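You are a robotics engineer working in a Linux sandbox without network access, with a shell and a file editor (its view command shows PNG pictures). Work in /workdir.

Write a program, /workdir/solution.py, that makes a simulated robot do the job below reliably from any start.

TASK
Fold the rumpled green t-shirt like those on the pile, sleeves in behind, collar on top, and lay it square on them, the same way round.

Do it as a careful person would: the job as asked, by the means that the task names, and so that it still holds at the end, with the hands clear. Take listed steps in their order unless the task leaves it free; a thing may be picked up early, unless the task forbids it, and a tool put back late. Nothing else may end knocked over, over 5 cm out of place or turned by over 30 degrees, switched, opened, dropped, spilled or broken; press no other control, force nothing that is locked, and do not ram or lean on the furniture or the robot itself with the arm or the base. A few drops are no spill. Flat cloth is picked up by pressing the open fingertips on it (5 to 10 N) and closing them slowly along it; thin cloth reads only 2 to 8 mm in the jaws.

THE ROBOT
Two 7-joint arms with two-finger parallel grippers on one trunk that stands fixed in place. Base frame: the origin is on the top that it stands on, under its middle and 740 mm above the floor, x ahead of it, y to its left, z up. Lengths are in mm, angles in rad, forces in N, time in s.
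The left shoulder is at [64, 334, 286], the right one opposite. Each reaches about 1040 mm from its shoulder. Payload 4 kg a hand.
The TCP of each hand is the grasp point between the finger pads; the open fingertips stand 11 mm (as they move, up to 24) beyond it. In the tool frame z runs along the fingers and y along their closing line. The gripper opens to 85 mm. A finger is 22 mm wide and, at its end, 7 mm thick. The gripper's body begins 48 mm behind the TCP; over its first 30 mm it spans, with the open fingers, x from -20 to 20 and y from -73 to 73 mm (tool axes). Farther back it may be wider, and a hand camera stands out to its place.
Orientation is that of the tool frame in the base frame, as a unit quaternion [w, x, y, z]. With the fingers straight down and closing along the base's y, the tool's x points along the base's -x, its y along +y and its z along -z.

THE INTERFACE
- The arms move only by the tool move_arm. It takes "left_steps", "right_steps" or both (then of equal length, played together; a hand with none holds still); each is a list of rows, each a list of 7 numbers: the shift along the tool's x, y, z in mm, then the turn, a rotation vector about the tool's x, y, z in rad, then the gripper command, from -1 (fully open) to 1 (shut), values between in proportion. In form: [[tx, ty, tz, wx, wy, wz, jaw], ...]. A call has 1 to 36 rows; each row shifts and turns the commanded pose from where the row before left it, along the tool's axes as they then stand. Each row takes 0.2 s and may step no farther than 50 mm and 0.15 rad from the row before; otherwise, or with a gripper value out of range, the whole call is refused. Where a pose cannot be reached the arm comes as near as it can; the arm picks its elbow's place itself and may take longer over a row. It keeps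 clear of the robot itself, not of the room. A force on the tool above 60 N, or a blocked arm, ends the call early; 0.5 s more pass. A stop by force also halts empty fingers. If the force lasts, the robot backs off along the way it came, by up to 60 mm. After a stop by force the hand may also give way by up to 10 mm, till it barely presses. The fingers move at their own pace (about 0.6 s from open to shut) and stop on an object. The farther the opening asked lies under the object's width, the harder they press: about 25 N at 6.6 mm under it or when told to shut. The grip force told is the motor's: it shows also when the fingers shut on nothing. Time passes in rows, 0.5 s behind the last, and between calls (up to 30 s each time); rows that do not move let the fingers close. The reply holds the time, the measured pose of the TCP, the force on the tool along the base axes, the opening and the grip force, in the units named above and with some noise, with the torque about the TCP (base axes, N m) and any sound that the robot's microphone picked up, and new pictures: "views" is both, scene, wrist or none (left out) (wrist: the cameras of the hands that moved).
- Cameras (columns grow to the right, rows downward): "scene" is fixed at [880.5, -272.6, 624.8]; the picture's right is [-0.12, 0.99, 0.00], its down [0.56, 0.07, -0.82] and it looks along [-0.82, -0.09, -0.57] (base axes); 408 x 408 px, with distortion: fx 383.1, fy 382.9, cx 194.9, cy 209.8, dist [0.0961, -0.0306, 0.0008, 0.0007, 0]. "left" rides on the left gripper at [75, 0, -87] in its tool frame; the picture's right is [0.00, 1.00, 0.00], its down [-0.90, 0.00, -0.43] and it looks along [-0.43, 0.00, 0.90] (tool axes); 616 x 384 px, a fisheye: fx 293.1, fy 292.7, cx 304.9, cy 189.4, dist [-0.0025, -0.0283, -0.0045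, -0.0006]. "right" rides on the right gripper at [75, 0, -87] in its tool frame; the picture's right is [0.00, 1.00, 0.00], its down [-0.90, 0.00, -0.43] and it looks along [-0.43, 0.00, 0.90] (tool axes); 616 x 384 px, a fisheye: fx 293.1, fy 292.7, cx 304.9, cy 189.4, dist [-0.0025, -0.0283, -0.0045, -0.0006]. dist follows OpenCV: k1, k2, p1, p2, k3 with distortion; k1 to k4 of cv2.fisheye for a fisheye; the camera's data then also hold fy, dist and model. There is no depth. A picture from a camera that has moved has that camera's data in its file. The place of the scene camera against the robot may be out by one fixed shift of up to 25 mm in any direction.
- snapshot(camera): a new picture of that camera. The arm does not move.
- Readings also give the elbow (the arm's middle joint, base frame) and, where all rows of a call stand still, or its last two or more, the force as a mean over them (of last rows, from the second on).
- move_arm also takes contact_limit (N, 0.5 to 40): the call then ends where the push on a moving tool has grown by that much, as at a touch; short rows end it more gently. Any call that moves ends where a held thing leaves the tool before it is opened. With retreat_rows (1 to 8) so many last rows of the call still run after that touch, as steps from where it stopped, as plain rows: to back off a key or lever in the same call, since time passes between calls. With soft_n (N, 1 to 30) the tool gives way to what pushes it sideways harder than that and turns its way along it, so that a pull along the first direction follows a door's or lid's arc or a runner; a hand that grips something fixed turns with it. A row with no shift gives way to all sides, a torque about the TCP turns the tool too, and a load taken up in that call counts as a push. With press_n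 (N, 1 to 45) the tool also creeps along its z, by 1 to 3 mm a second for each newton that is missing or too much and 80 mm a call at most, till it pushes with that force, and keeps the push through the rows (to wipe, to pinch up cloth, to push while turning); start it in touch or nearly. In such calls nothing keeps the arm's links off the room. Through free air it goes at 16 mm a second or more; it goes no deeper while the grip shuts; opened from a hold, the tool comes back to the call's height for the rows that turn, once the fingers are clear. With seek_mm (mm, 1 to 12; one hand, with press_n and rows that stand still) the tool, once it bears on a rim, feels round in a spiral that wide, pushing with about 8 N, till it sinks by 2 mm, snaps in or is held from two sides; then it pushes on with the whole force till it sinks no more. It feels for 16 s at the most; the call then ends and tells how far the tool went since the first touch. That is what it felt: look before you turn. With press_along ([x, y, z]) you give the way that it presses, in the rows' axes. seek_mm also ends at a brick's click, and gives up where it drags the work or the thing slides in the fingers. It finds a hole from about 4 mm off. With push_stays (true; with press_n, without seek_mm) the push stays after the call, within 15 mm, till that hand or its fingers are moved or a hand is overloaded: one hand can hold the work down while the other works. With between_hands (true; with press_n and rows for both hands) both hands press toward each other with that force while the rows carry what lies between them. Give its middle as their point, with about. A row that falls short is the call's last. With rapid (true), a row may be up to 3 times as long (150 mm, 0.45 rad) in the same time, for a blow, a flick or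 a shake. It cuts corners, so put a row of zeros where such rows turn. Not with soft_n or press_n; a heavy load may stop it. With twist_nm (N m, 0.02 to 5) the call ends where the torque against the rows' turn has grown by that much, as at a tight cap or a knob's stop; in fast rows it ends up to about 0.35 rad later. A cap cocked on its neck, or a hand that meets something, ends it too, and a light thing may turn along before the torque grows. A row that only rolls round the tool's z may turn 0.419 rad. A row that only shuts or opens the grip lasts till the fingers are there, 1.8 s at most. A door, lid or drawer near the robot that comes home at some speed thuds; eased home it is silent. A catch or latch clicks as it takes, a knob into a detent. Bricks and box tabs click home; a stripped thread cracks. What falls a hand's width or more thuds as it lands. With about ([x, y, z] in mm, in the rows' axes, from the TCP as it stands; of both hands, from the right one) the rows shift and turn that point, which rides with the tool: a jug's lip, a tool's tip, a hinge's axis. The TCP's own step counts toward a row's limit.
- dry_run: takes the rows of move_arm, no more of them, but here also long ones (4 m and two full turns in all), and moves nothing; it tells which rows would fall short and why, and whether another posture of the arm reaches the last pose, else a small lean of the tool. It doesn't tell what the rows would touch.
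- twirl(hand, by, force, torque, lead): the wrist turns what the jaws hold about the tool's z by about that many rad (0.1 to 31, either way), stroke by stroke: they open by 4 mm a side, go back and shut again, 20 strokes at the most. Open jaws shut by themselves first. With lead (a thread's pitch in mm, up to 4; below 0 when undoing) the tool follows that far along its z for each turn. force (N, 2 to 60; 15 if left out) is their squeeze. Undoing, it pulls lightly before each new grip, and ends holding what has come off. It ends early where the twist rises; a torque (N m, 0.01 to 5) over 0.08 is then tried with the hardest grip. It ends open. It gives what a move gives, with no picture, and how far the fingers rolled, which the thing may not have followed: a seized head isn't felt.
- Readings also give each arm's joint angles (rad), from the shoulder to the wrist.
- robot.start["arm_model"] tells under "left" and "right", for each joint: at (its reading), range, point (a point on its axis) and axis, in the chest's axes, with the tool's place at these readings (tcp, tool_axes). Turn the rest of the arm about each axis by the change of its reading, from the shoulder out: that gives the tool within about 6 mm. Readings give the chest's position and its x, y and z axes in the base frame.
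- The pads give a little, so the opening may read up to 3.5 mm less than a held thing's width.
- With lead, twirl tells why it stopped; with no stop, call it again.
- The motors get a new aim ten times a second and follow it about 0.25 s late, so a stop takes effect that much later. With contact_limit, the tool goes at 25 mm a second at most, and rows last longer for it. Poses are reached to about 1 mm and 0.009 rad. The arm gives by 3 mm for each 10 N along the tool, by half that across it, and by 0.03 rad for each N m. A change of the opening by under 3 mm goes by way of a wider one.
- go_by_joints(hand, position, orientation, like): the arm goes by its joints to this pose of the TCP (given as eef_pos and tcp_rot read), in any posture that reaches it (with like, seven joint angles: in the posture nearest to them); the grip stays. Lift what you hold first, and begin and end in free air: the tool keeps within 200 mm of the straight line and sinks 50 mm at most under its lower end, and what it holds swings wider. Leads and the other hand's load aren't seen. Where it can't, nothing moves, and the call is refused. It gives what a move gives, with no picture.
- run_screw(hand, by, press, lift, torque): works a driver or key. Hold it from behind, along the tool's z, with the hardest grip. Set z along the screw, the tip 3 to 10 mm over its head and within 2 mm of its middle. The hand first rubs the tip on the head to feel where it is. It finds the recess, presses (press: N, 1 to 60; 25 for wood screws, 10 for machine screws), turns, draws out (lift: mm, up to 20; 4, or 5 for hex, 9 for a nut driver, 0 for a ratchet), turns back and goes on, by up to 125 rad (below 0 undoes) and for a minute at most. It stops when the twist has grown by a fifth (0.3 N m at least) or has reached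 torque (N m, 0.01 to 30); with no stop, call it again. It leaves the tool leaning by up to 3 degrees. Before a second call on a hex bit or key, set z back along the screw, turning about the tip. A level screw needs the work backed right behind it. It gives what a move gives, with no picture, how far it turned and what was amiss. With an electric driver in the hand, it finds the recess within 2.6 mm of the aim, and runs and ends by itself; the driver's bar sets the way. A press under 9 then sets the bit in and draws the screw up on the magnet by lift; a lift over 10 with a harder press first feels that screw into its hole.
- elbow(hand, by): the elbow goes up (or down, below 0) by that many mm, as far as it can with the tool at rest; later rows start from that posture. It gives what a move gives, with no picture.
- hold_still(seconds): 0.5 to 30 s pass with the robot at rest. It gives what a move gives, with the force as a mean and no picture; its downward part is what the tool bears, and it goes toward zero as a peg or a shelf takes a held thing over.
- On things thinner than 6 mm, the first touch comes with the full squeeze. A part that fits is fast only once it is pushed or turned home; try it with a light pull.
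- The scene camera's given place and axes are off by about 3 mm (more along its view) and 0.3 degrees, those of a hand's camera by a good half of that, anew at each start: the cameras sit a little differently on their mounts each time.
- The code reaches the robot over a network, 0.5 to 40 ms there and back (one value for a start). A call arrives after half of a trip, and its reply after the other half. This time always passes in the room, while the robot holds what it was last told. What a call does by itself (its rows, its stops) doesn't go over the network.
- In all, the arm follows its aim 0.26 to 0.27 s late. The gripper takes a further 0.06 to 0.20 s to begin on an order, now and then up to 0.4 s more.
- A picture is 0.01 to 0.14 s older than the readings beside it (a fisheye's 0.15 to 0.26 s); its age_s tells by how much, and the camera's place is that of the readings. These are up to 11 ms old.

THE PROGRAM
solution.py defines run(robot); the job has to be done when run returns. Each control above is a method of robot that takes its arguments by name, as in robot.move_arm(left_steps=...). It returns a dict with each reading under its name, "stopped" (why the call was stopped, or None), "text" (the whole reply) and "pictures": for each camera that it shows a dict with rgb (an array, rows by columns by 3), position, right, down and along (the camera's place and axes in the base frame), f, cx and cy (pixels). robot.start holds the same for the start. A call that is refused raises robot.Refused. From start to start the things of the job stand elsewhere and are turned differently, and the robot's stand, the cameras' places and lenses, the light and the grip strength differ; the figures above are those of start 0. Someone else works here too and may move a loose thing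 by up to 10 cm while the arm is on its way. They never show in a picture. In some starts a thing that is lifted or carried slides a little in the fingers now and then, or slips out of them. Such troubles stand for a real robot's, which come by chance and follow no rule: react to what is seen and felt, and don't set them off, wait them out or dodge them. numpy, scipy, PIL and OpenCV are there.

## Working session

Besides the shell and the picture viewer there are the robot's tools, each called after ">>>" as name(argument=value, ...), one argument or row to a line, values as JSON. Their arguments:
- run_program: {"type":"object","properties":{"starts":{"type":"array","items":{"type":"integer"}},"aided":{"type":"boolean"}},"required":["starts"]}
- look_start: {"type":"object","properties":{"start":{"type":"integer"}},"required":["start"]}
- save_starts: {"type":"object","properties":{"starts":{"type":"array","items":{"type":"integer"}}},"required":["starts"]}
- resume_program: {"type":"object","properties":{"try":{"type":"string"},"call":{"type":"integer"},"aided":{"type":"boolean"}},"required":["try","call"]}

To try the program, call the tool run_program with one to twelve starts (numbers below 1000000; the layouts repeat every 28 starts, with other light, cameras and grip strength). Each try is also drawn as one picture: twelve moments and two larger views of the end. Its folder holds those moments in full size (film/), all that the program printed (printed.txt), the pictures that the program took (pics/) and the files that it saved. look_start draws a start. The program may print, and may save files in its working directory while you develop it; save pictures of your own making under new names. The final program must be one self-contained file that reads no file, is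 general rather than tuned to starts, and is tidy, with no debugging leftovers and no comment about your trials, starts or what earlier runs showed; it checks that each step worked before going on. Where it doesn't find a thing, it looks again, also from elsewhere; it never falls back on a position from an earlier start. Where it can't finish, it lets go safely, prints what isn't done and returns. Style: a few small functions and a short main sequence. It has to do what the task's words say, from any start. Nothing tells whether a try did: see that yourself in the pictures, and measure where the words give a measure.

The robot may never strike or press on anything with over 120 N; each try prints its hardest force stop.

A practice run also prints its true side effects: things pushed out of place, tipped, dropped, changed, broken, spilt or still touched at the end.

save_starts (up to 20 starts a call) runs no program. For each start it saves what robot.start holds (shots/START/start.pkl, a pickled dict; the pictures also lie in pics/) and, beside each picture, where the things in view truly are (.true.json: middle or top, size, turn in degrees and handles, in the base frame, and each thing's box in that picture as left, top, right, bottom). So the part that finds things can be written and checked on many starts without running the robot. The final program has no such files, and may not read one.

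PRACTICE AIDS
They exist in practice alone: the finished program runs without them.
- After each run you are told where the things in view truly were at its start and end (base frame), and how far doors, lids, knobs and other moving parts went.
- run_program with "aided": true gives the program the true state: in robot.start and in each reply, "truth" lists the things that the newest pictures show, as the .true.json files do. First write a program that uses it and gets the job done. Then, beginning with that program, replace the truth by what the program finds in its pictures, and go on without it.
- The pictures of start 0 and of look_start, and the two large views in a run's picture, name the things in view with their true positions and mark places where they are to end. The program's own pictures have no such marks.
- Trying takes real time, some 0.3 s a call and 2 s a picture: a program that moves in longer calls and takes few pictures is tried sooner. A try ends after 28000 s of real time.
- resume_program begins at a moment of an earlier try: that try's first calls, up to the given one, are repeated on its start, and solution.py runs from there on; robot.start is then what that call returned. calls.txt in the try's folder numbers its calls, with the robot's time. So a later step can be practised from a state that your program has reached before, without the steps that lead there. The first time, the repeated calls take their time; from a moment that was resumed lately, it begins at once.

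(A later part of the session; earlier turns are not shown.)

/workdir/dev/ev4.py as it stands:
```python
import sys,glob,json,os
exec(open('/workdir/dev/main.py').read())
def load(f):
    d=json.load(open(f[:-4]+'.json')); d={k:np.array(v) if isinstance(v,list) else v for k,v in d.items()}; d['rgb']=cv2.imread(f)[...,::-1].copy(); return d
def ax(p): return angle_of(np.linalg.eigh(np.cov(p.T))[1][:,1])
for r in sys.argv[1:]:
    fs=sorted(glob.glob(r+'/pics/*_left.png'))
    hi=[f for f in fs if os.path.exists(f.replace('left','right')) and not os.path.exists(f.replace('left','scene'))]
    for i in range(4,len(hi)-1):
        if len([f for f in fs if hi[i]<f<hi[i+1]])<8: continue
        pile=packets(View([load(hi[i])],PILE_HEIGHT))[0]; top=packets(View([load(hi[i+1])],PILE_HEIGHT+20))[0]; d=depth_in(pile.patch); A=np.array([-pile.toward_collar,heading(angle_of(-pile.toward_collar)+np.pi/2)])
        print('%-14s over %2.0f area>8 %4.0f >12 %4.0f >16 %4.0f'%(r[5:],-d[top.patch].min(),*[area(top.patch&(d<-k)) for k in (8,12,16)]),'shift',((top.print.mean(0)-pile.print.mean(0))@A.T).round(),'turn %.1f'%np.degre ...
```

>>> run_program(
  starts=[93,39,71,46,47,51,61,108],
)

```text
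start 93: the program ran to its end; ended at 289 s after 99 calls; force stops 0; side effects: none; picture: runs/035_start93/film.png
truly, at the start (base frame, mm): green t-shirt middle [355.0, -183.0, 26.0]
truly, at the end (base frame, mm): green t-shirt middle [288.0, 508.0, 55.0]; folded green t-shirt middle [277.0, 510.0, 31.0], turned 110.0 degrees; folded green t-shirt middle [268.0, 500.0, 10.0], turned 107.0 degrees
[4] v01_pile [291.  501.6] out 18.9 [189.7 213.5] print [314.5 507.2] 4068
[7] v02_shirt0 35k miss 13.1/28/21 ang 283 print 0  -> drag_out r(281,-109) w4.8
[19] v03_shirt0 60k miss 12.3/21/8 ang 183 print 0  -> open_out l(320,218) w4.6 r(342,-173) w4.8
[31] v04_shirt0 53k miss 15.0/30/8 ang 186 print 0  -> shift_grip l(151,150) w5.8 r(256,-87) w5.1
[43] v05_shirt0 134k miss 8.3/7/13 ang 77 print 3768  -> fold_near_side l(453,95) w5.0 r(374,-250) w3.6
[55] v06_shirt1 113k miss 4.6/5/5 ang 92 print 0  -> fold_far_side l(446,-29) w4.1 r(383,-334) w3.8
[65] v07_shirt2 72k miss 6.4/8/5 ang 92 print 0  -> lay_on_pile[68] v08_pile [289.9 508.4] out 19.2 [182.3 215.2] print [314.3 508.4] 4160
 w [4.5, 4.4] l(172,6) w4.5 r(318,10) w4.4
[99] v09_pile [294.7 507.3] out 18.7 [177.2 216.6] print [311.4 500.6] 3760
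SQUARE True
Done: the shirt lies folded on the pile.

start 39: the program ran to its end; ended at 289 s after 99 calls; force stops 0; side effects: none; picture: runs/035_start39/film.png
truly, at the start (base frame, mm): green t-shirt middle [281.0, -182.0, 26.0]
truly, at the end (base frame, mm): green t-shirt middle [338.0, 398.0, 54.0]; folded green t-shirt middle [325.0, 406.0, 31.0], turned 95.0 degrees; folded green t-shirt middle [313.0, 398.0, 10.0], turned 93.0 degrees
[4] v01_pile [331.9 401.6] out 5.7 [181.9 214.7] print [356.5 396.3] 3956
[7] v02_shirt0 36k miss 14.2/12/37 ang 83 print 0  -> drag_out r(178,-143) w2.8
[19] v03_shirt0 57k miss 12.6/19/23 ang 260 print 0  -> open_out l(310,193) w7.4 r(322,-196) w4.3
[31] v04_shirt0 51k miss 14.9/38/40 ang 298 print 0  -> shift_grip l(145,136) w7.0 r(276,-75) w2.8
[43] v05_shirt0 135k miss 8.1/7/11 ang 78 print 3824  -> fold_near_side l(450,99) w5.9 r(374,-250) w6.1
[55] v06_shirt1 111k miss 5.3/6/6 ang 89 print 0  -> fold_far_side l(444,-52) w3.3 r(356,-350) w3.1
[65] v07_shirt2 72k miss 6.4/4/6 ang 91 print 0  -> lay_on_pile[68] v08_pile [331.6 405.4] out 5.6 [178.8 215.4] print [356.4 397.5] 3868
 w [8.5, 6.6] l(152,3) w8.5 r(298,5) w6.6
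[99] v09_pile [329.1 402.9] out 3.8 [178.7 225.2] print [345.8 382.8] 3636
SQUARE True
Done: the shirt lies folded on the pile.

start 71: the program ran to its end; ended at 970 s after 325 calls; force stops 0; side effects: none; picture: runs/035_start71/film.png
truly, at the start (base frame, mm): green t-shirt middle [246.0, -141.0, 26.0]
truly, at the end (base frame, mm): green t-shirt middle [197.0, -107.0, 10.0]; folded green t-shirt middle [277.0, 399.0, 10.0], turned 92.0 degrees; folded green t-shirt middle [289.0, 406.0, 31.0], turned 94.0 degrees
 196 print 0  -> open_out l(317,182) w3.8 r(403,-178) w7.1
[31] v04_shirt0 48k miss 15.2/32/33 ang 93 print 0  -> shift_grip l(150,136) w5.0 r(294,-67) w2.5
[43] v05_shirt0 131k miss 9.7/9/3 ang 79 print 3976  -> fold_near_side l(436,117) w3.1 r(369,-228) w6.5
[55] v06_shirt1 111k miss 6.2/6/9 ang 93 print 0  -> fold_far_side l(442,11) w2.8 r(391,-300) w2.9
[65] v07_shirt2 72k miss 5.7/3/4 ang 91 print 0  -> lay_on_pile[68] v08_pile [298.2 403.5] out 4.8 [178.4 213.6] print [322.  395.5] 4300
 w [8.3, 8.7] l(172,41) w8.3 r(318,43) w8.7
[99] v09_pile [299.  405.9] out -176.0 [199.1 222.9] print [299.9 389.7] 3924
SQUARE False
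  -> take_back l(287,408) w7.4
  pile followed to [298.6 391.7] [191.4 212.1]
[124] v10_shirt0 34k miss 13.7/21/8 ang 145 print 40  -> drag_out r(268,218) w2.8
[136] v11_shirt0 46k miss 12.5/26/8 ang 197 print 0  -> open_out l(281,179) w4.6 r(422,-96) w3.8
[148] v12_shirt0 78k miss 13.1/27/8 ang 166 print 272  -> turn_over l(218,108) w7.8 r(375,-103) w2.6
[160] v13_shirt0 110k miss 12.6/21/6 ang 85 print 0  -> turn_over l(410,52) w3.1 r(382,-189) w3.1
[172] v14_shirt0 123k miss 10.6/11/36 ang 67 print 3660  -> turn_over l(454,0) w3.1 r(363,-234) w2.8
[184] v15_shirt0 120k miss 12.3/7/17 ang 80 print 0  -> turn_over l(386,90) w3.5 r(351,-215) w2.6
[196] v16_shirt0 125k miss 11.2/11/27 ang 78 print 3056  -> fold_near_side l(366,100) w3.6 r(333,-226) w2.5
[208] v17_shirt1 102k miss 10.7/19/5 ang 88 print 0[208] v18_shirt0 102k miss 12.3/14/15 ang 273 print 0  -> drag_back r(192,78) w5.7
[220] v19_shirt0 57k miss 12.6/11/25 ang 91 print 124  -> open_out l(367,113) w2.7 r(301,-248) w7.9
[232] v20_shirt0 84k miss 11.7/40/6 ang 243 print 0  -> shift_grip l(156,130) w3.2 r(341,15) w2.5
[244] v21_shirt0 104k miss 12.1/13/6 ang -2 print 2272  -> shift_grip l(153,43) w2.6 r(443,58) w6.2
[256] v22_shirt0 111k miss 12.9/26/3 ang -3 print 0  -> drag_back r(137,84) w2.4
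[268] v23_shirt0 47k miss 12.5/9/24 ang 88 print 0  -> open_out l(412,151) w6.7 r(308,-237) w3.1
[280] v24_shirt0 86k miss 12.0/5/40 ang 52 print 0  -> turn_over l(390,-32) w3.0 r(197,-272) w2.9
[292] v25_shirt0 122k miss 12.2/5/16 ang 78 print 3680  -> fold_near_side l(363,122) w3.7 r(330,-220) w2.7
[304] v26_shirt1 98k miss 10.7/4/26 ang 85 print 0[304] v27_shirt0 98k miss 12.7/14/4 ang 0 print 0  -> drag_back r(181,65) w3.7
[316] v28_shirt0 54k miss 13.9/31/8 ang 186 print 556  -> open_out l(315,91) w7.0 r(303,-246) w8.0
Not done: the shirt could not be folded and laid on the pile

start 46: the program ran to its end; ended at 284 s after 99 calls; force stops 0; side effects: none; picture: runs/035_start46/film.png
truly, at the start (base frame, mm): green t-shirt middle [248.0, -110.0, 26.0]
truly, at the end (base frame, mm): green t-shirt middle [281.0, 445.0, 56.0]; folded green t-shirt middle [271.0, 447.0, 31.0], turned 88.0 degrees
[4] v01_pile [280.6 441.4] out -1.5 [182.2 214.9] print [301.9 433.9] 4120
[7] v02_shirt0 34k miss 14.4/38/8 ang 186 print 0  -> drag_out r(162,-47) w4.5
[19] v03_shirt0 58k miss 11.4/20/8 ang 197 print 0  -> open_out l(316,211) w6.4 r(402,-155) w5.6
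[31] v04_shirt0 58k miss 15.0/30/8 ang 184 print 0  -> shift_grip l(148,140) w6.3 r(310,-66) w2.4
[43] v05_shirt0 134k miss 8.9/6/5 ang 79 print 4068  -> fold_near_side l(446,113) w5.2 r(375,-242) w3.0
[55] v06_shirt1 109k miss 6.9/5/8 ang 88 print 0  -> fold_far_side l(442,-53) w3.8 r(360,-352) w3.6
[65] v07_shirt2 75k miss 3.9/3/4 ang 92 print 0  -> lay_on_pile[68] v08_pile [280.1 446.4] out -1.2 [178.3 214.3] print [301.1 435.3] 4124
 w [4.6, 6.9] l(169,-2) w4.6 r(314,2) w6.9
[99] v09_pile [281. 446.] out -0.0 [176. 222.] print [290.6 434.9] 4168
SQUARE True
Done: the shirt lies folded on the pile.

start 47: the program ran to its end; ended at 692 s after 227 calls; force stops 0; side effects: none; picture: runs/035_start47/film.png
truly, at the start (base frame, mm): green t-shirt middle [277.0, -99.0, 26.0]
truly, at the end (base frame, mm): green t-shirt middle [288.0, 475.0, 56.0]; folded green t-shirt middle [283.0, 476.0, 31.0], turned 101.0 degrees; folded green t-shirt middle [272.0, 464.0, 10.0], turned 98.0 degrees
[4] v01_pile [295.3 468.3] out 10.5 [187.6 215.5] print [319.1 467.2] 3728
[7] v02_shirt0 34k miss 14.3/29/21 ang 286 print 0  -> drag_out r(200,-34) w3.3
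[19] v03_shirt0 62k miss 11.7/20/8 ang 186 print 0  -> open_out l(321,221) w6.0 r(373,-172) w4.1
[31] v04_shirt0 54k miss 15.1/30/8 ang 186 print 0  -> shift_grip l(153,148) w3.3 r(284,-57) w2.2
[43] v05_shirt0 107k miss 11.4/14/5 ang 354 print 0  -> shift_grip l(121,69) w3.0 r(452,34) w2.6
[55] v06_shirt0 115k miss 9.3/21/5 ang 197 print 0  -> turn_over l(139,112) w2.9 r(378,127) w2.8
[67] v07_shirt0 104k miss 10.5/16/4 ang 84 print 0  -> turn_over l(448,62) w7.0 r(402,-228) w3.3
[79] v08_shirt0 112k miss 12.2/27/2 ang 357 print 0  -> drag_back r(145,-211) w10.8
  STOP 84 stopped in row 3 (right hand): the held thing left the tool; the commanded pose is now the measured one
Looking again: stopped in row 3 (right hand): the held thing left the tool; the commanded pose is now the measured one
[89] v09_shirt0 111k miss 12.4/27/3 ang -3 print 0  -> drag_back r(141,-198) w2.0
  STOP 94 stopped in row 3 (right hand): the held thing left the tool; the commanded pose is now the measured one
Looking again: stopped in row 3 (right hand): the held thing left the tool; the commanded pose is now the measured one
[99] v10_shirt0 111k miss 12.4/29/3 ang 354 print 0  -> drag_out r(451,32) w3.0
[111] v11_shirt0 64k miss 12.3/18/8 ang 195 print 0  -> open_out l(318,227) w3.9 r(392,-137) w4.4
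[123] v12_shirt0 90k miss 12.1/6/40 ang 42 print 724  -> turn_over l(400,-76) w3.4 r(188,-261) w3.9
[135] v13_shirt0 104k miss 13.7/25/35 ang 56 print 0  -> turn_over l(456,-50) w3.8 r(243,-227) w6.3
[147] v14_shirt0 129k miss 9.9/7/36 ang 72 print 3696  -> turn_over l(456,14) w3.0 r(376,-260) w2.8
[159] v15_shirt0 127k miss 9.8/4/8 ang 85 print 0  -> turn_over l(404,110) w3.2 r(367,-226) w2.9
[171] v16_shirt0 134k miss 8.0/4/7 ang 84 print 4016  -> fold_near_side l(380,124) w5.5 r(362,-239) w5.5
[183] v17_shirt1 111k miss 5.0/5/4 ang 89 print 0  -> fold_far_side l(444,-51) w3.2 r(370,-354) w4.3
[193] v18_shirt2 76k miss 5.4/4/6 ang 93 print 0  -> lay_on_pile[196] v19_pile [294.9 473.3] out 10.8 [181.5 216.5] print [319.2 468.3] 3828
 w [8.5, 4.2] l(166,3) w8.5 r(312,9) w4.2
[227] v20_pile [294.3 475.9] out 10.4 [183.3 226.8] print [313.2 474.9] 4012
SQUARE True
Done: the shirt lies folded on the pile.

start 51: the program ran to its end; ended at 709 s after 252 calls; force stops 0; side effects: none; picture: runs/035_start51/film.png
truly, at the start (base frame, mm): green t-shirt middle [275.0, -90.0, 26.0]
truly, at the end (base frame, mm): green t-shirt middle [298.0, 420.0, 56.0]; folded green t-shirt middle [286.0, 419.0, 31.0], turned 80.0 degrees; folded green t-shirt middle [276.0, 421.0, 10.0], turned 77.0 degrees
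[4] v01_pile [299.  415.8] out -10.8 [178.7 211.6] print [319.4 406.2] 5368
[7] v02_shirt0 33k miss 14.4/29/21 ang 279 print 0  -> drag_out r(203,-17) w5.2
[19] v03_shirt0 58k miss 12.4/21/8 ang 197 print 0  -> open_out l(315,204) w5.5 r(426,-161) w5.9
[31] v04_shirt0 92k miss 12.1/3/37 ang 44 print 3468  -> turn_over l(432,-40) w5.1 r(198,-262) w5.2
[43] v05_shirt0 120k miss 12.1/5/6 ang 73 print 0  -> turn_over l(440,78) w4.0 r(328,-246) w2.4
[55] v06_shirt0 132k miss 8.5/6/6 ang 82 print 5328  -> fold_near_side l(391,114) w5.0 r(364,-253) w5.8
[67] v07_shirt1 114k miss 4.7/5/4 ang 89 print 0  -> fold_far_side l(446,-49) w3.1 r(376,-358) w3.2
[77] v08_shirt2 72k miss 5.9/5/4 ang 87 print 0  -> lay_on_pile[80] v09_pile [298.3 419.5] out -9.7 [177.2 212.2] print [318.5 406.9] 5412
 w [7.1, 7.4] l(185,8) w7.1 r(331,0) w7.4
[111] v10_pile [304.4 426.9] out -8.5 [179.1 212.1] print [320.9 412.9] 3396
SQUARE False
  -> take_back l(293,425) w6.7
  pile followed to [299.4 409.5] [188.7 212.8]
[136] v11_shirt0 40k miss 13.0/31/8 ang 197 print 0  -> drag_out r(273,234) w5.4
[148] v12_shirt0 50k miss 11.7/10/9 ang 94 print 0  -> open_out l(296,213) w5.4 r(429,-109) w4.9
[160] v13_shirt0 91k miss 13.1/24/8 ang 176 print 0  -> shift_grip l(150,131) w2.1 r(363,-151) w2.6
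[172] v14_shirt0 113k miss 11.0/5/7 ang 96 print 228  -> turn_over l(360,122) w3.0 r(386,-215) w3.6
[184] v15_shirt0 132k miss 8.6/4/4 ang 78 print 0  -> turn_over l(442,70) w3.0 r(363,-268) w2.3
[196] v16_shirt0 129k miss 9.9/3/9 ang 80 print 5016  -> fold_near_side l(369,119) w4.7 r(337,-243) w4.8
[208] v17_shirt1 108k miss 6.7/6/6 ang 87 print 0  -> fold_far_side l(446,-63) w2.7 r(357,-358) w3.6
[218] v18_shirt2 73k miss 6.0/4/6 ang 88 print 0  -> lay_on_pile[221] v19_pile [297.9 420.2] out -9.5 [176.6 212.1] print [318.5 407. ] 5396
 w [7.0, 6.0] l(174,1) w7.0 r(320,-3) w6.0
[252] v20_pile [299.7 424.6] out -10.4 [184.3 219. ] print [311.6 419.3] 3228
SQUARE True
Done: the shirt lies folded on the pile.

start 61: the program ran to its end; ended at 289 s after 99 calls; force stops 0; side effects: none; picture: runs/035_start61/film.png
truly, at the start (base frame, mm): green t-shirt middle [291.0, -92.0, 26.0]
truly, at the end (base frame, mm): green t-shirt middle [281.0, 427.0, 55.0]; folded green t-shirt middle [275.0, 420.0, 31.0], turned 101.0 degrees; folded green t-shirt middle [264.0, 408.0, 10.0], turned 98.0 degrees
[4] v01_pile [285.7 416.4] out 10.3 [184.1 215.9] print [309.6 414.5] 4312
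[7] v02_shirt0 34k miss 14.1/29/21 ang 274 print 0  -> drag_out r(229,-11) w3.2
[19] v03_shirt0 56k miss 12.4/19/21 ang 260 print 0  -> open_out l(322,215) w4.3 r(335,-172) w5.2
[31] v04_shirt0 52k miss 15.1/18/28 ang 274 print 0  -> shift_grip l(144,138) w5.2 r(272,-78) w2.9
[43] v05_shirt0 134k miss 8.1/6/11 ang 81 print 4408  -> fold_near_side l(454,118) w4.4 r(398,-234) w4.0
[55] v06_shirt1 111k miss 5.3/6/3 ang 90 print 0  -> fold_far_side l(444,-40) w2.8 r(372,-348) w3.0
[65] v07_shirt2 75k miss 4.7/4/4 ang 91 print 0  -> lay_on_pile[68] v08_pile [285.3 420.2] out 10.3 [180.  215.9] print [309.4 415.7] 4360
 w [6.3, 5.7] l(175,8) w6.3 r(321,10) w5.7
[99] v09_pile [280.3 425.2] out 12.5 [193.5 234.1] print [295.  417.5] 4516
SQUARE True
Done: the shirt lies folded on the pile.

start 108: the program ran to its end; ended at 320 s after 111 calls; force stops 0; side effects: none; picture: runs/035_start108/film.png
truly, at the start (base frame, mm): green t-shirt middle [261.0, -51.0, 26.0]
truly, at the end (base frame, mm): green t-shirt middle [247.0, 527.0, 56.0]; folded green t-shirt middle [231.0, 528.0, 31.0], turned 118.0 degrees
[4] v01_pile [244. 520.] out 26.6 [195.  214.7] print [266.  529.6] 3976
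[7] v02_shirt0 35k miss 14.0/29/21 ang 274 print 0  -> drag_out r(200,31) w4.8
[19] v03_shirt0 51k miss 12.4/27/8 ang 197 print 0  -> open_out l(275,222) w5.7 r(350,-144) w6.7
[31] v04_shirt0 108k miss 10.2/3/36 ang 42 print 4336  -> turn_over l(408,18) w4.7 r(172,-193) w6.0
[43] v05_shirt0 120k miss 12.2/8/6 ang 70 print 0  -> turn_over l(386,74) w6.6 r(264,-240) w3.0
[55] v06_shirt0 142k miss 6.0/5/3 ang 88 print 4204  -> fold_near_side l(340,136) w4.7 r(338,-236) w5.8
[67] v07_shirt1 116k miss 5.7/6/3 ang 93 print 0  -> fold_far_side l(396,13) w3.9 r(352,-299) w4.0
[77] v08_shirt2 75k miss 5.6/5/3 ang 92 print 0  -> lay_on_pile[80] v09_pile [243.4 525.2] out 26.6 [186.9 216.5] print [266.  530.1] 4016
 w [6.8, 8.1] l(137,50) w6.8 r(282,56) w8.1
[111] v10_pile [249.  524.5] out 28.4 [181.4 223.1] print [268.6 524. ] 4240
SQUARE True
Done: the shirt lies folded on the pile.
```

```bash
cd /workdir; python3 dev/ev4.py runs/035_*; python3 dev/ev3.py /tmp/a.png runs/035_start{93,39,46,47,61}; python3 dev/ev3.py /tmp/b.png runs/035_start{71,51,108}
```

```text
035_start108   over  8 area>8    0 >12    0 >16    0 shift [-0. -7.] turn -0.3 1.06
035_start39    over 16 area>8  284 >12   84 >16    8 shift [-12. -14.] turn -3.5 0.94
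035_start46    over  7 area>8    0 >12    0 >16    0 shift [-10.  -1.] turn -1.1 1.01
035_start47    over 12 area>8   92 >12    0 >16    0 shift [-5.  8.] turn 3.0 1.05
035_start51    over  9 area>8   12 >12    0 >16    0 shift [1. 6.] turn -6.4 0.63
035_start51    over 12 area>8  244 >12    0 >16    0 shift [-9. 11.] turn 1.0 0.60
035_start61    over 20 area>8  468 >12  172 >16   36 shift [-14.   4.] turn 8.2 1.04
035_start71    over 15 area>8  368 >12   56 >16    0 shift [-23.  -4.] turn 11.1 0.91
035_start93    over  8 area>8    0 >12    0 >16    0 shift [-5. -6.] turn -1.0 0.90
```

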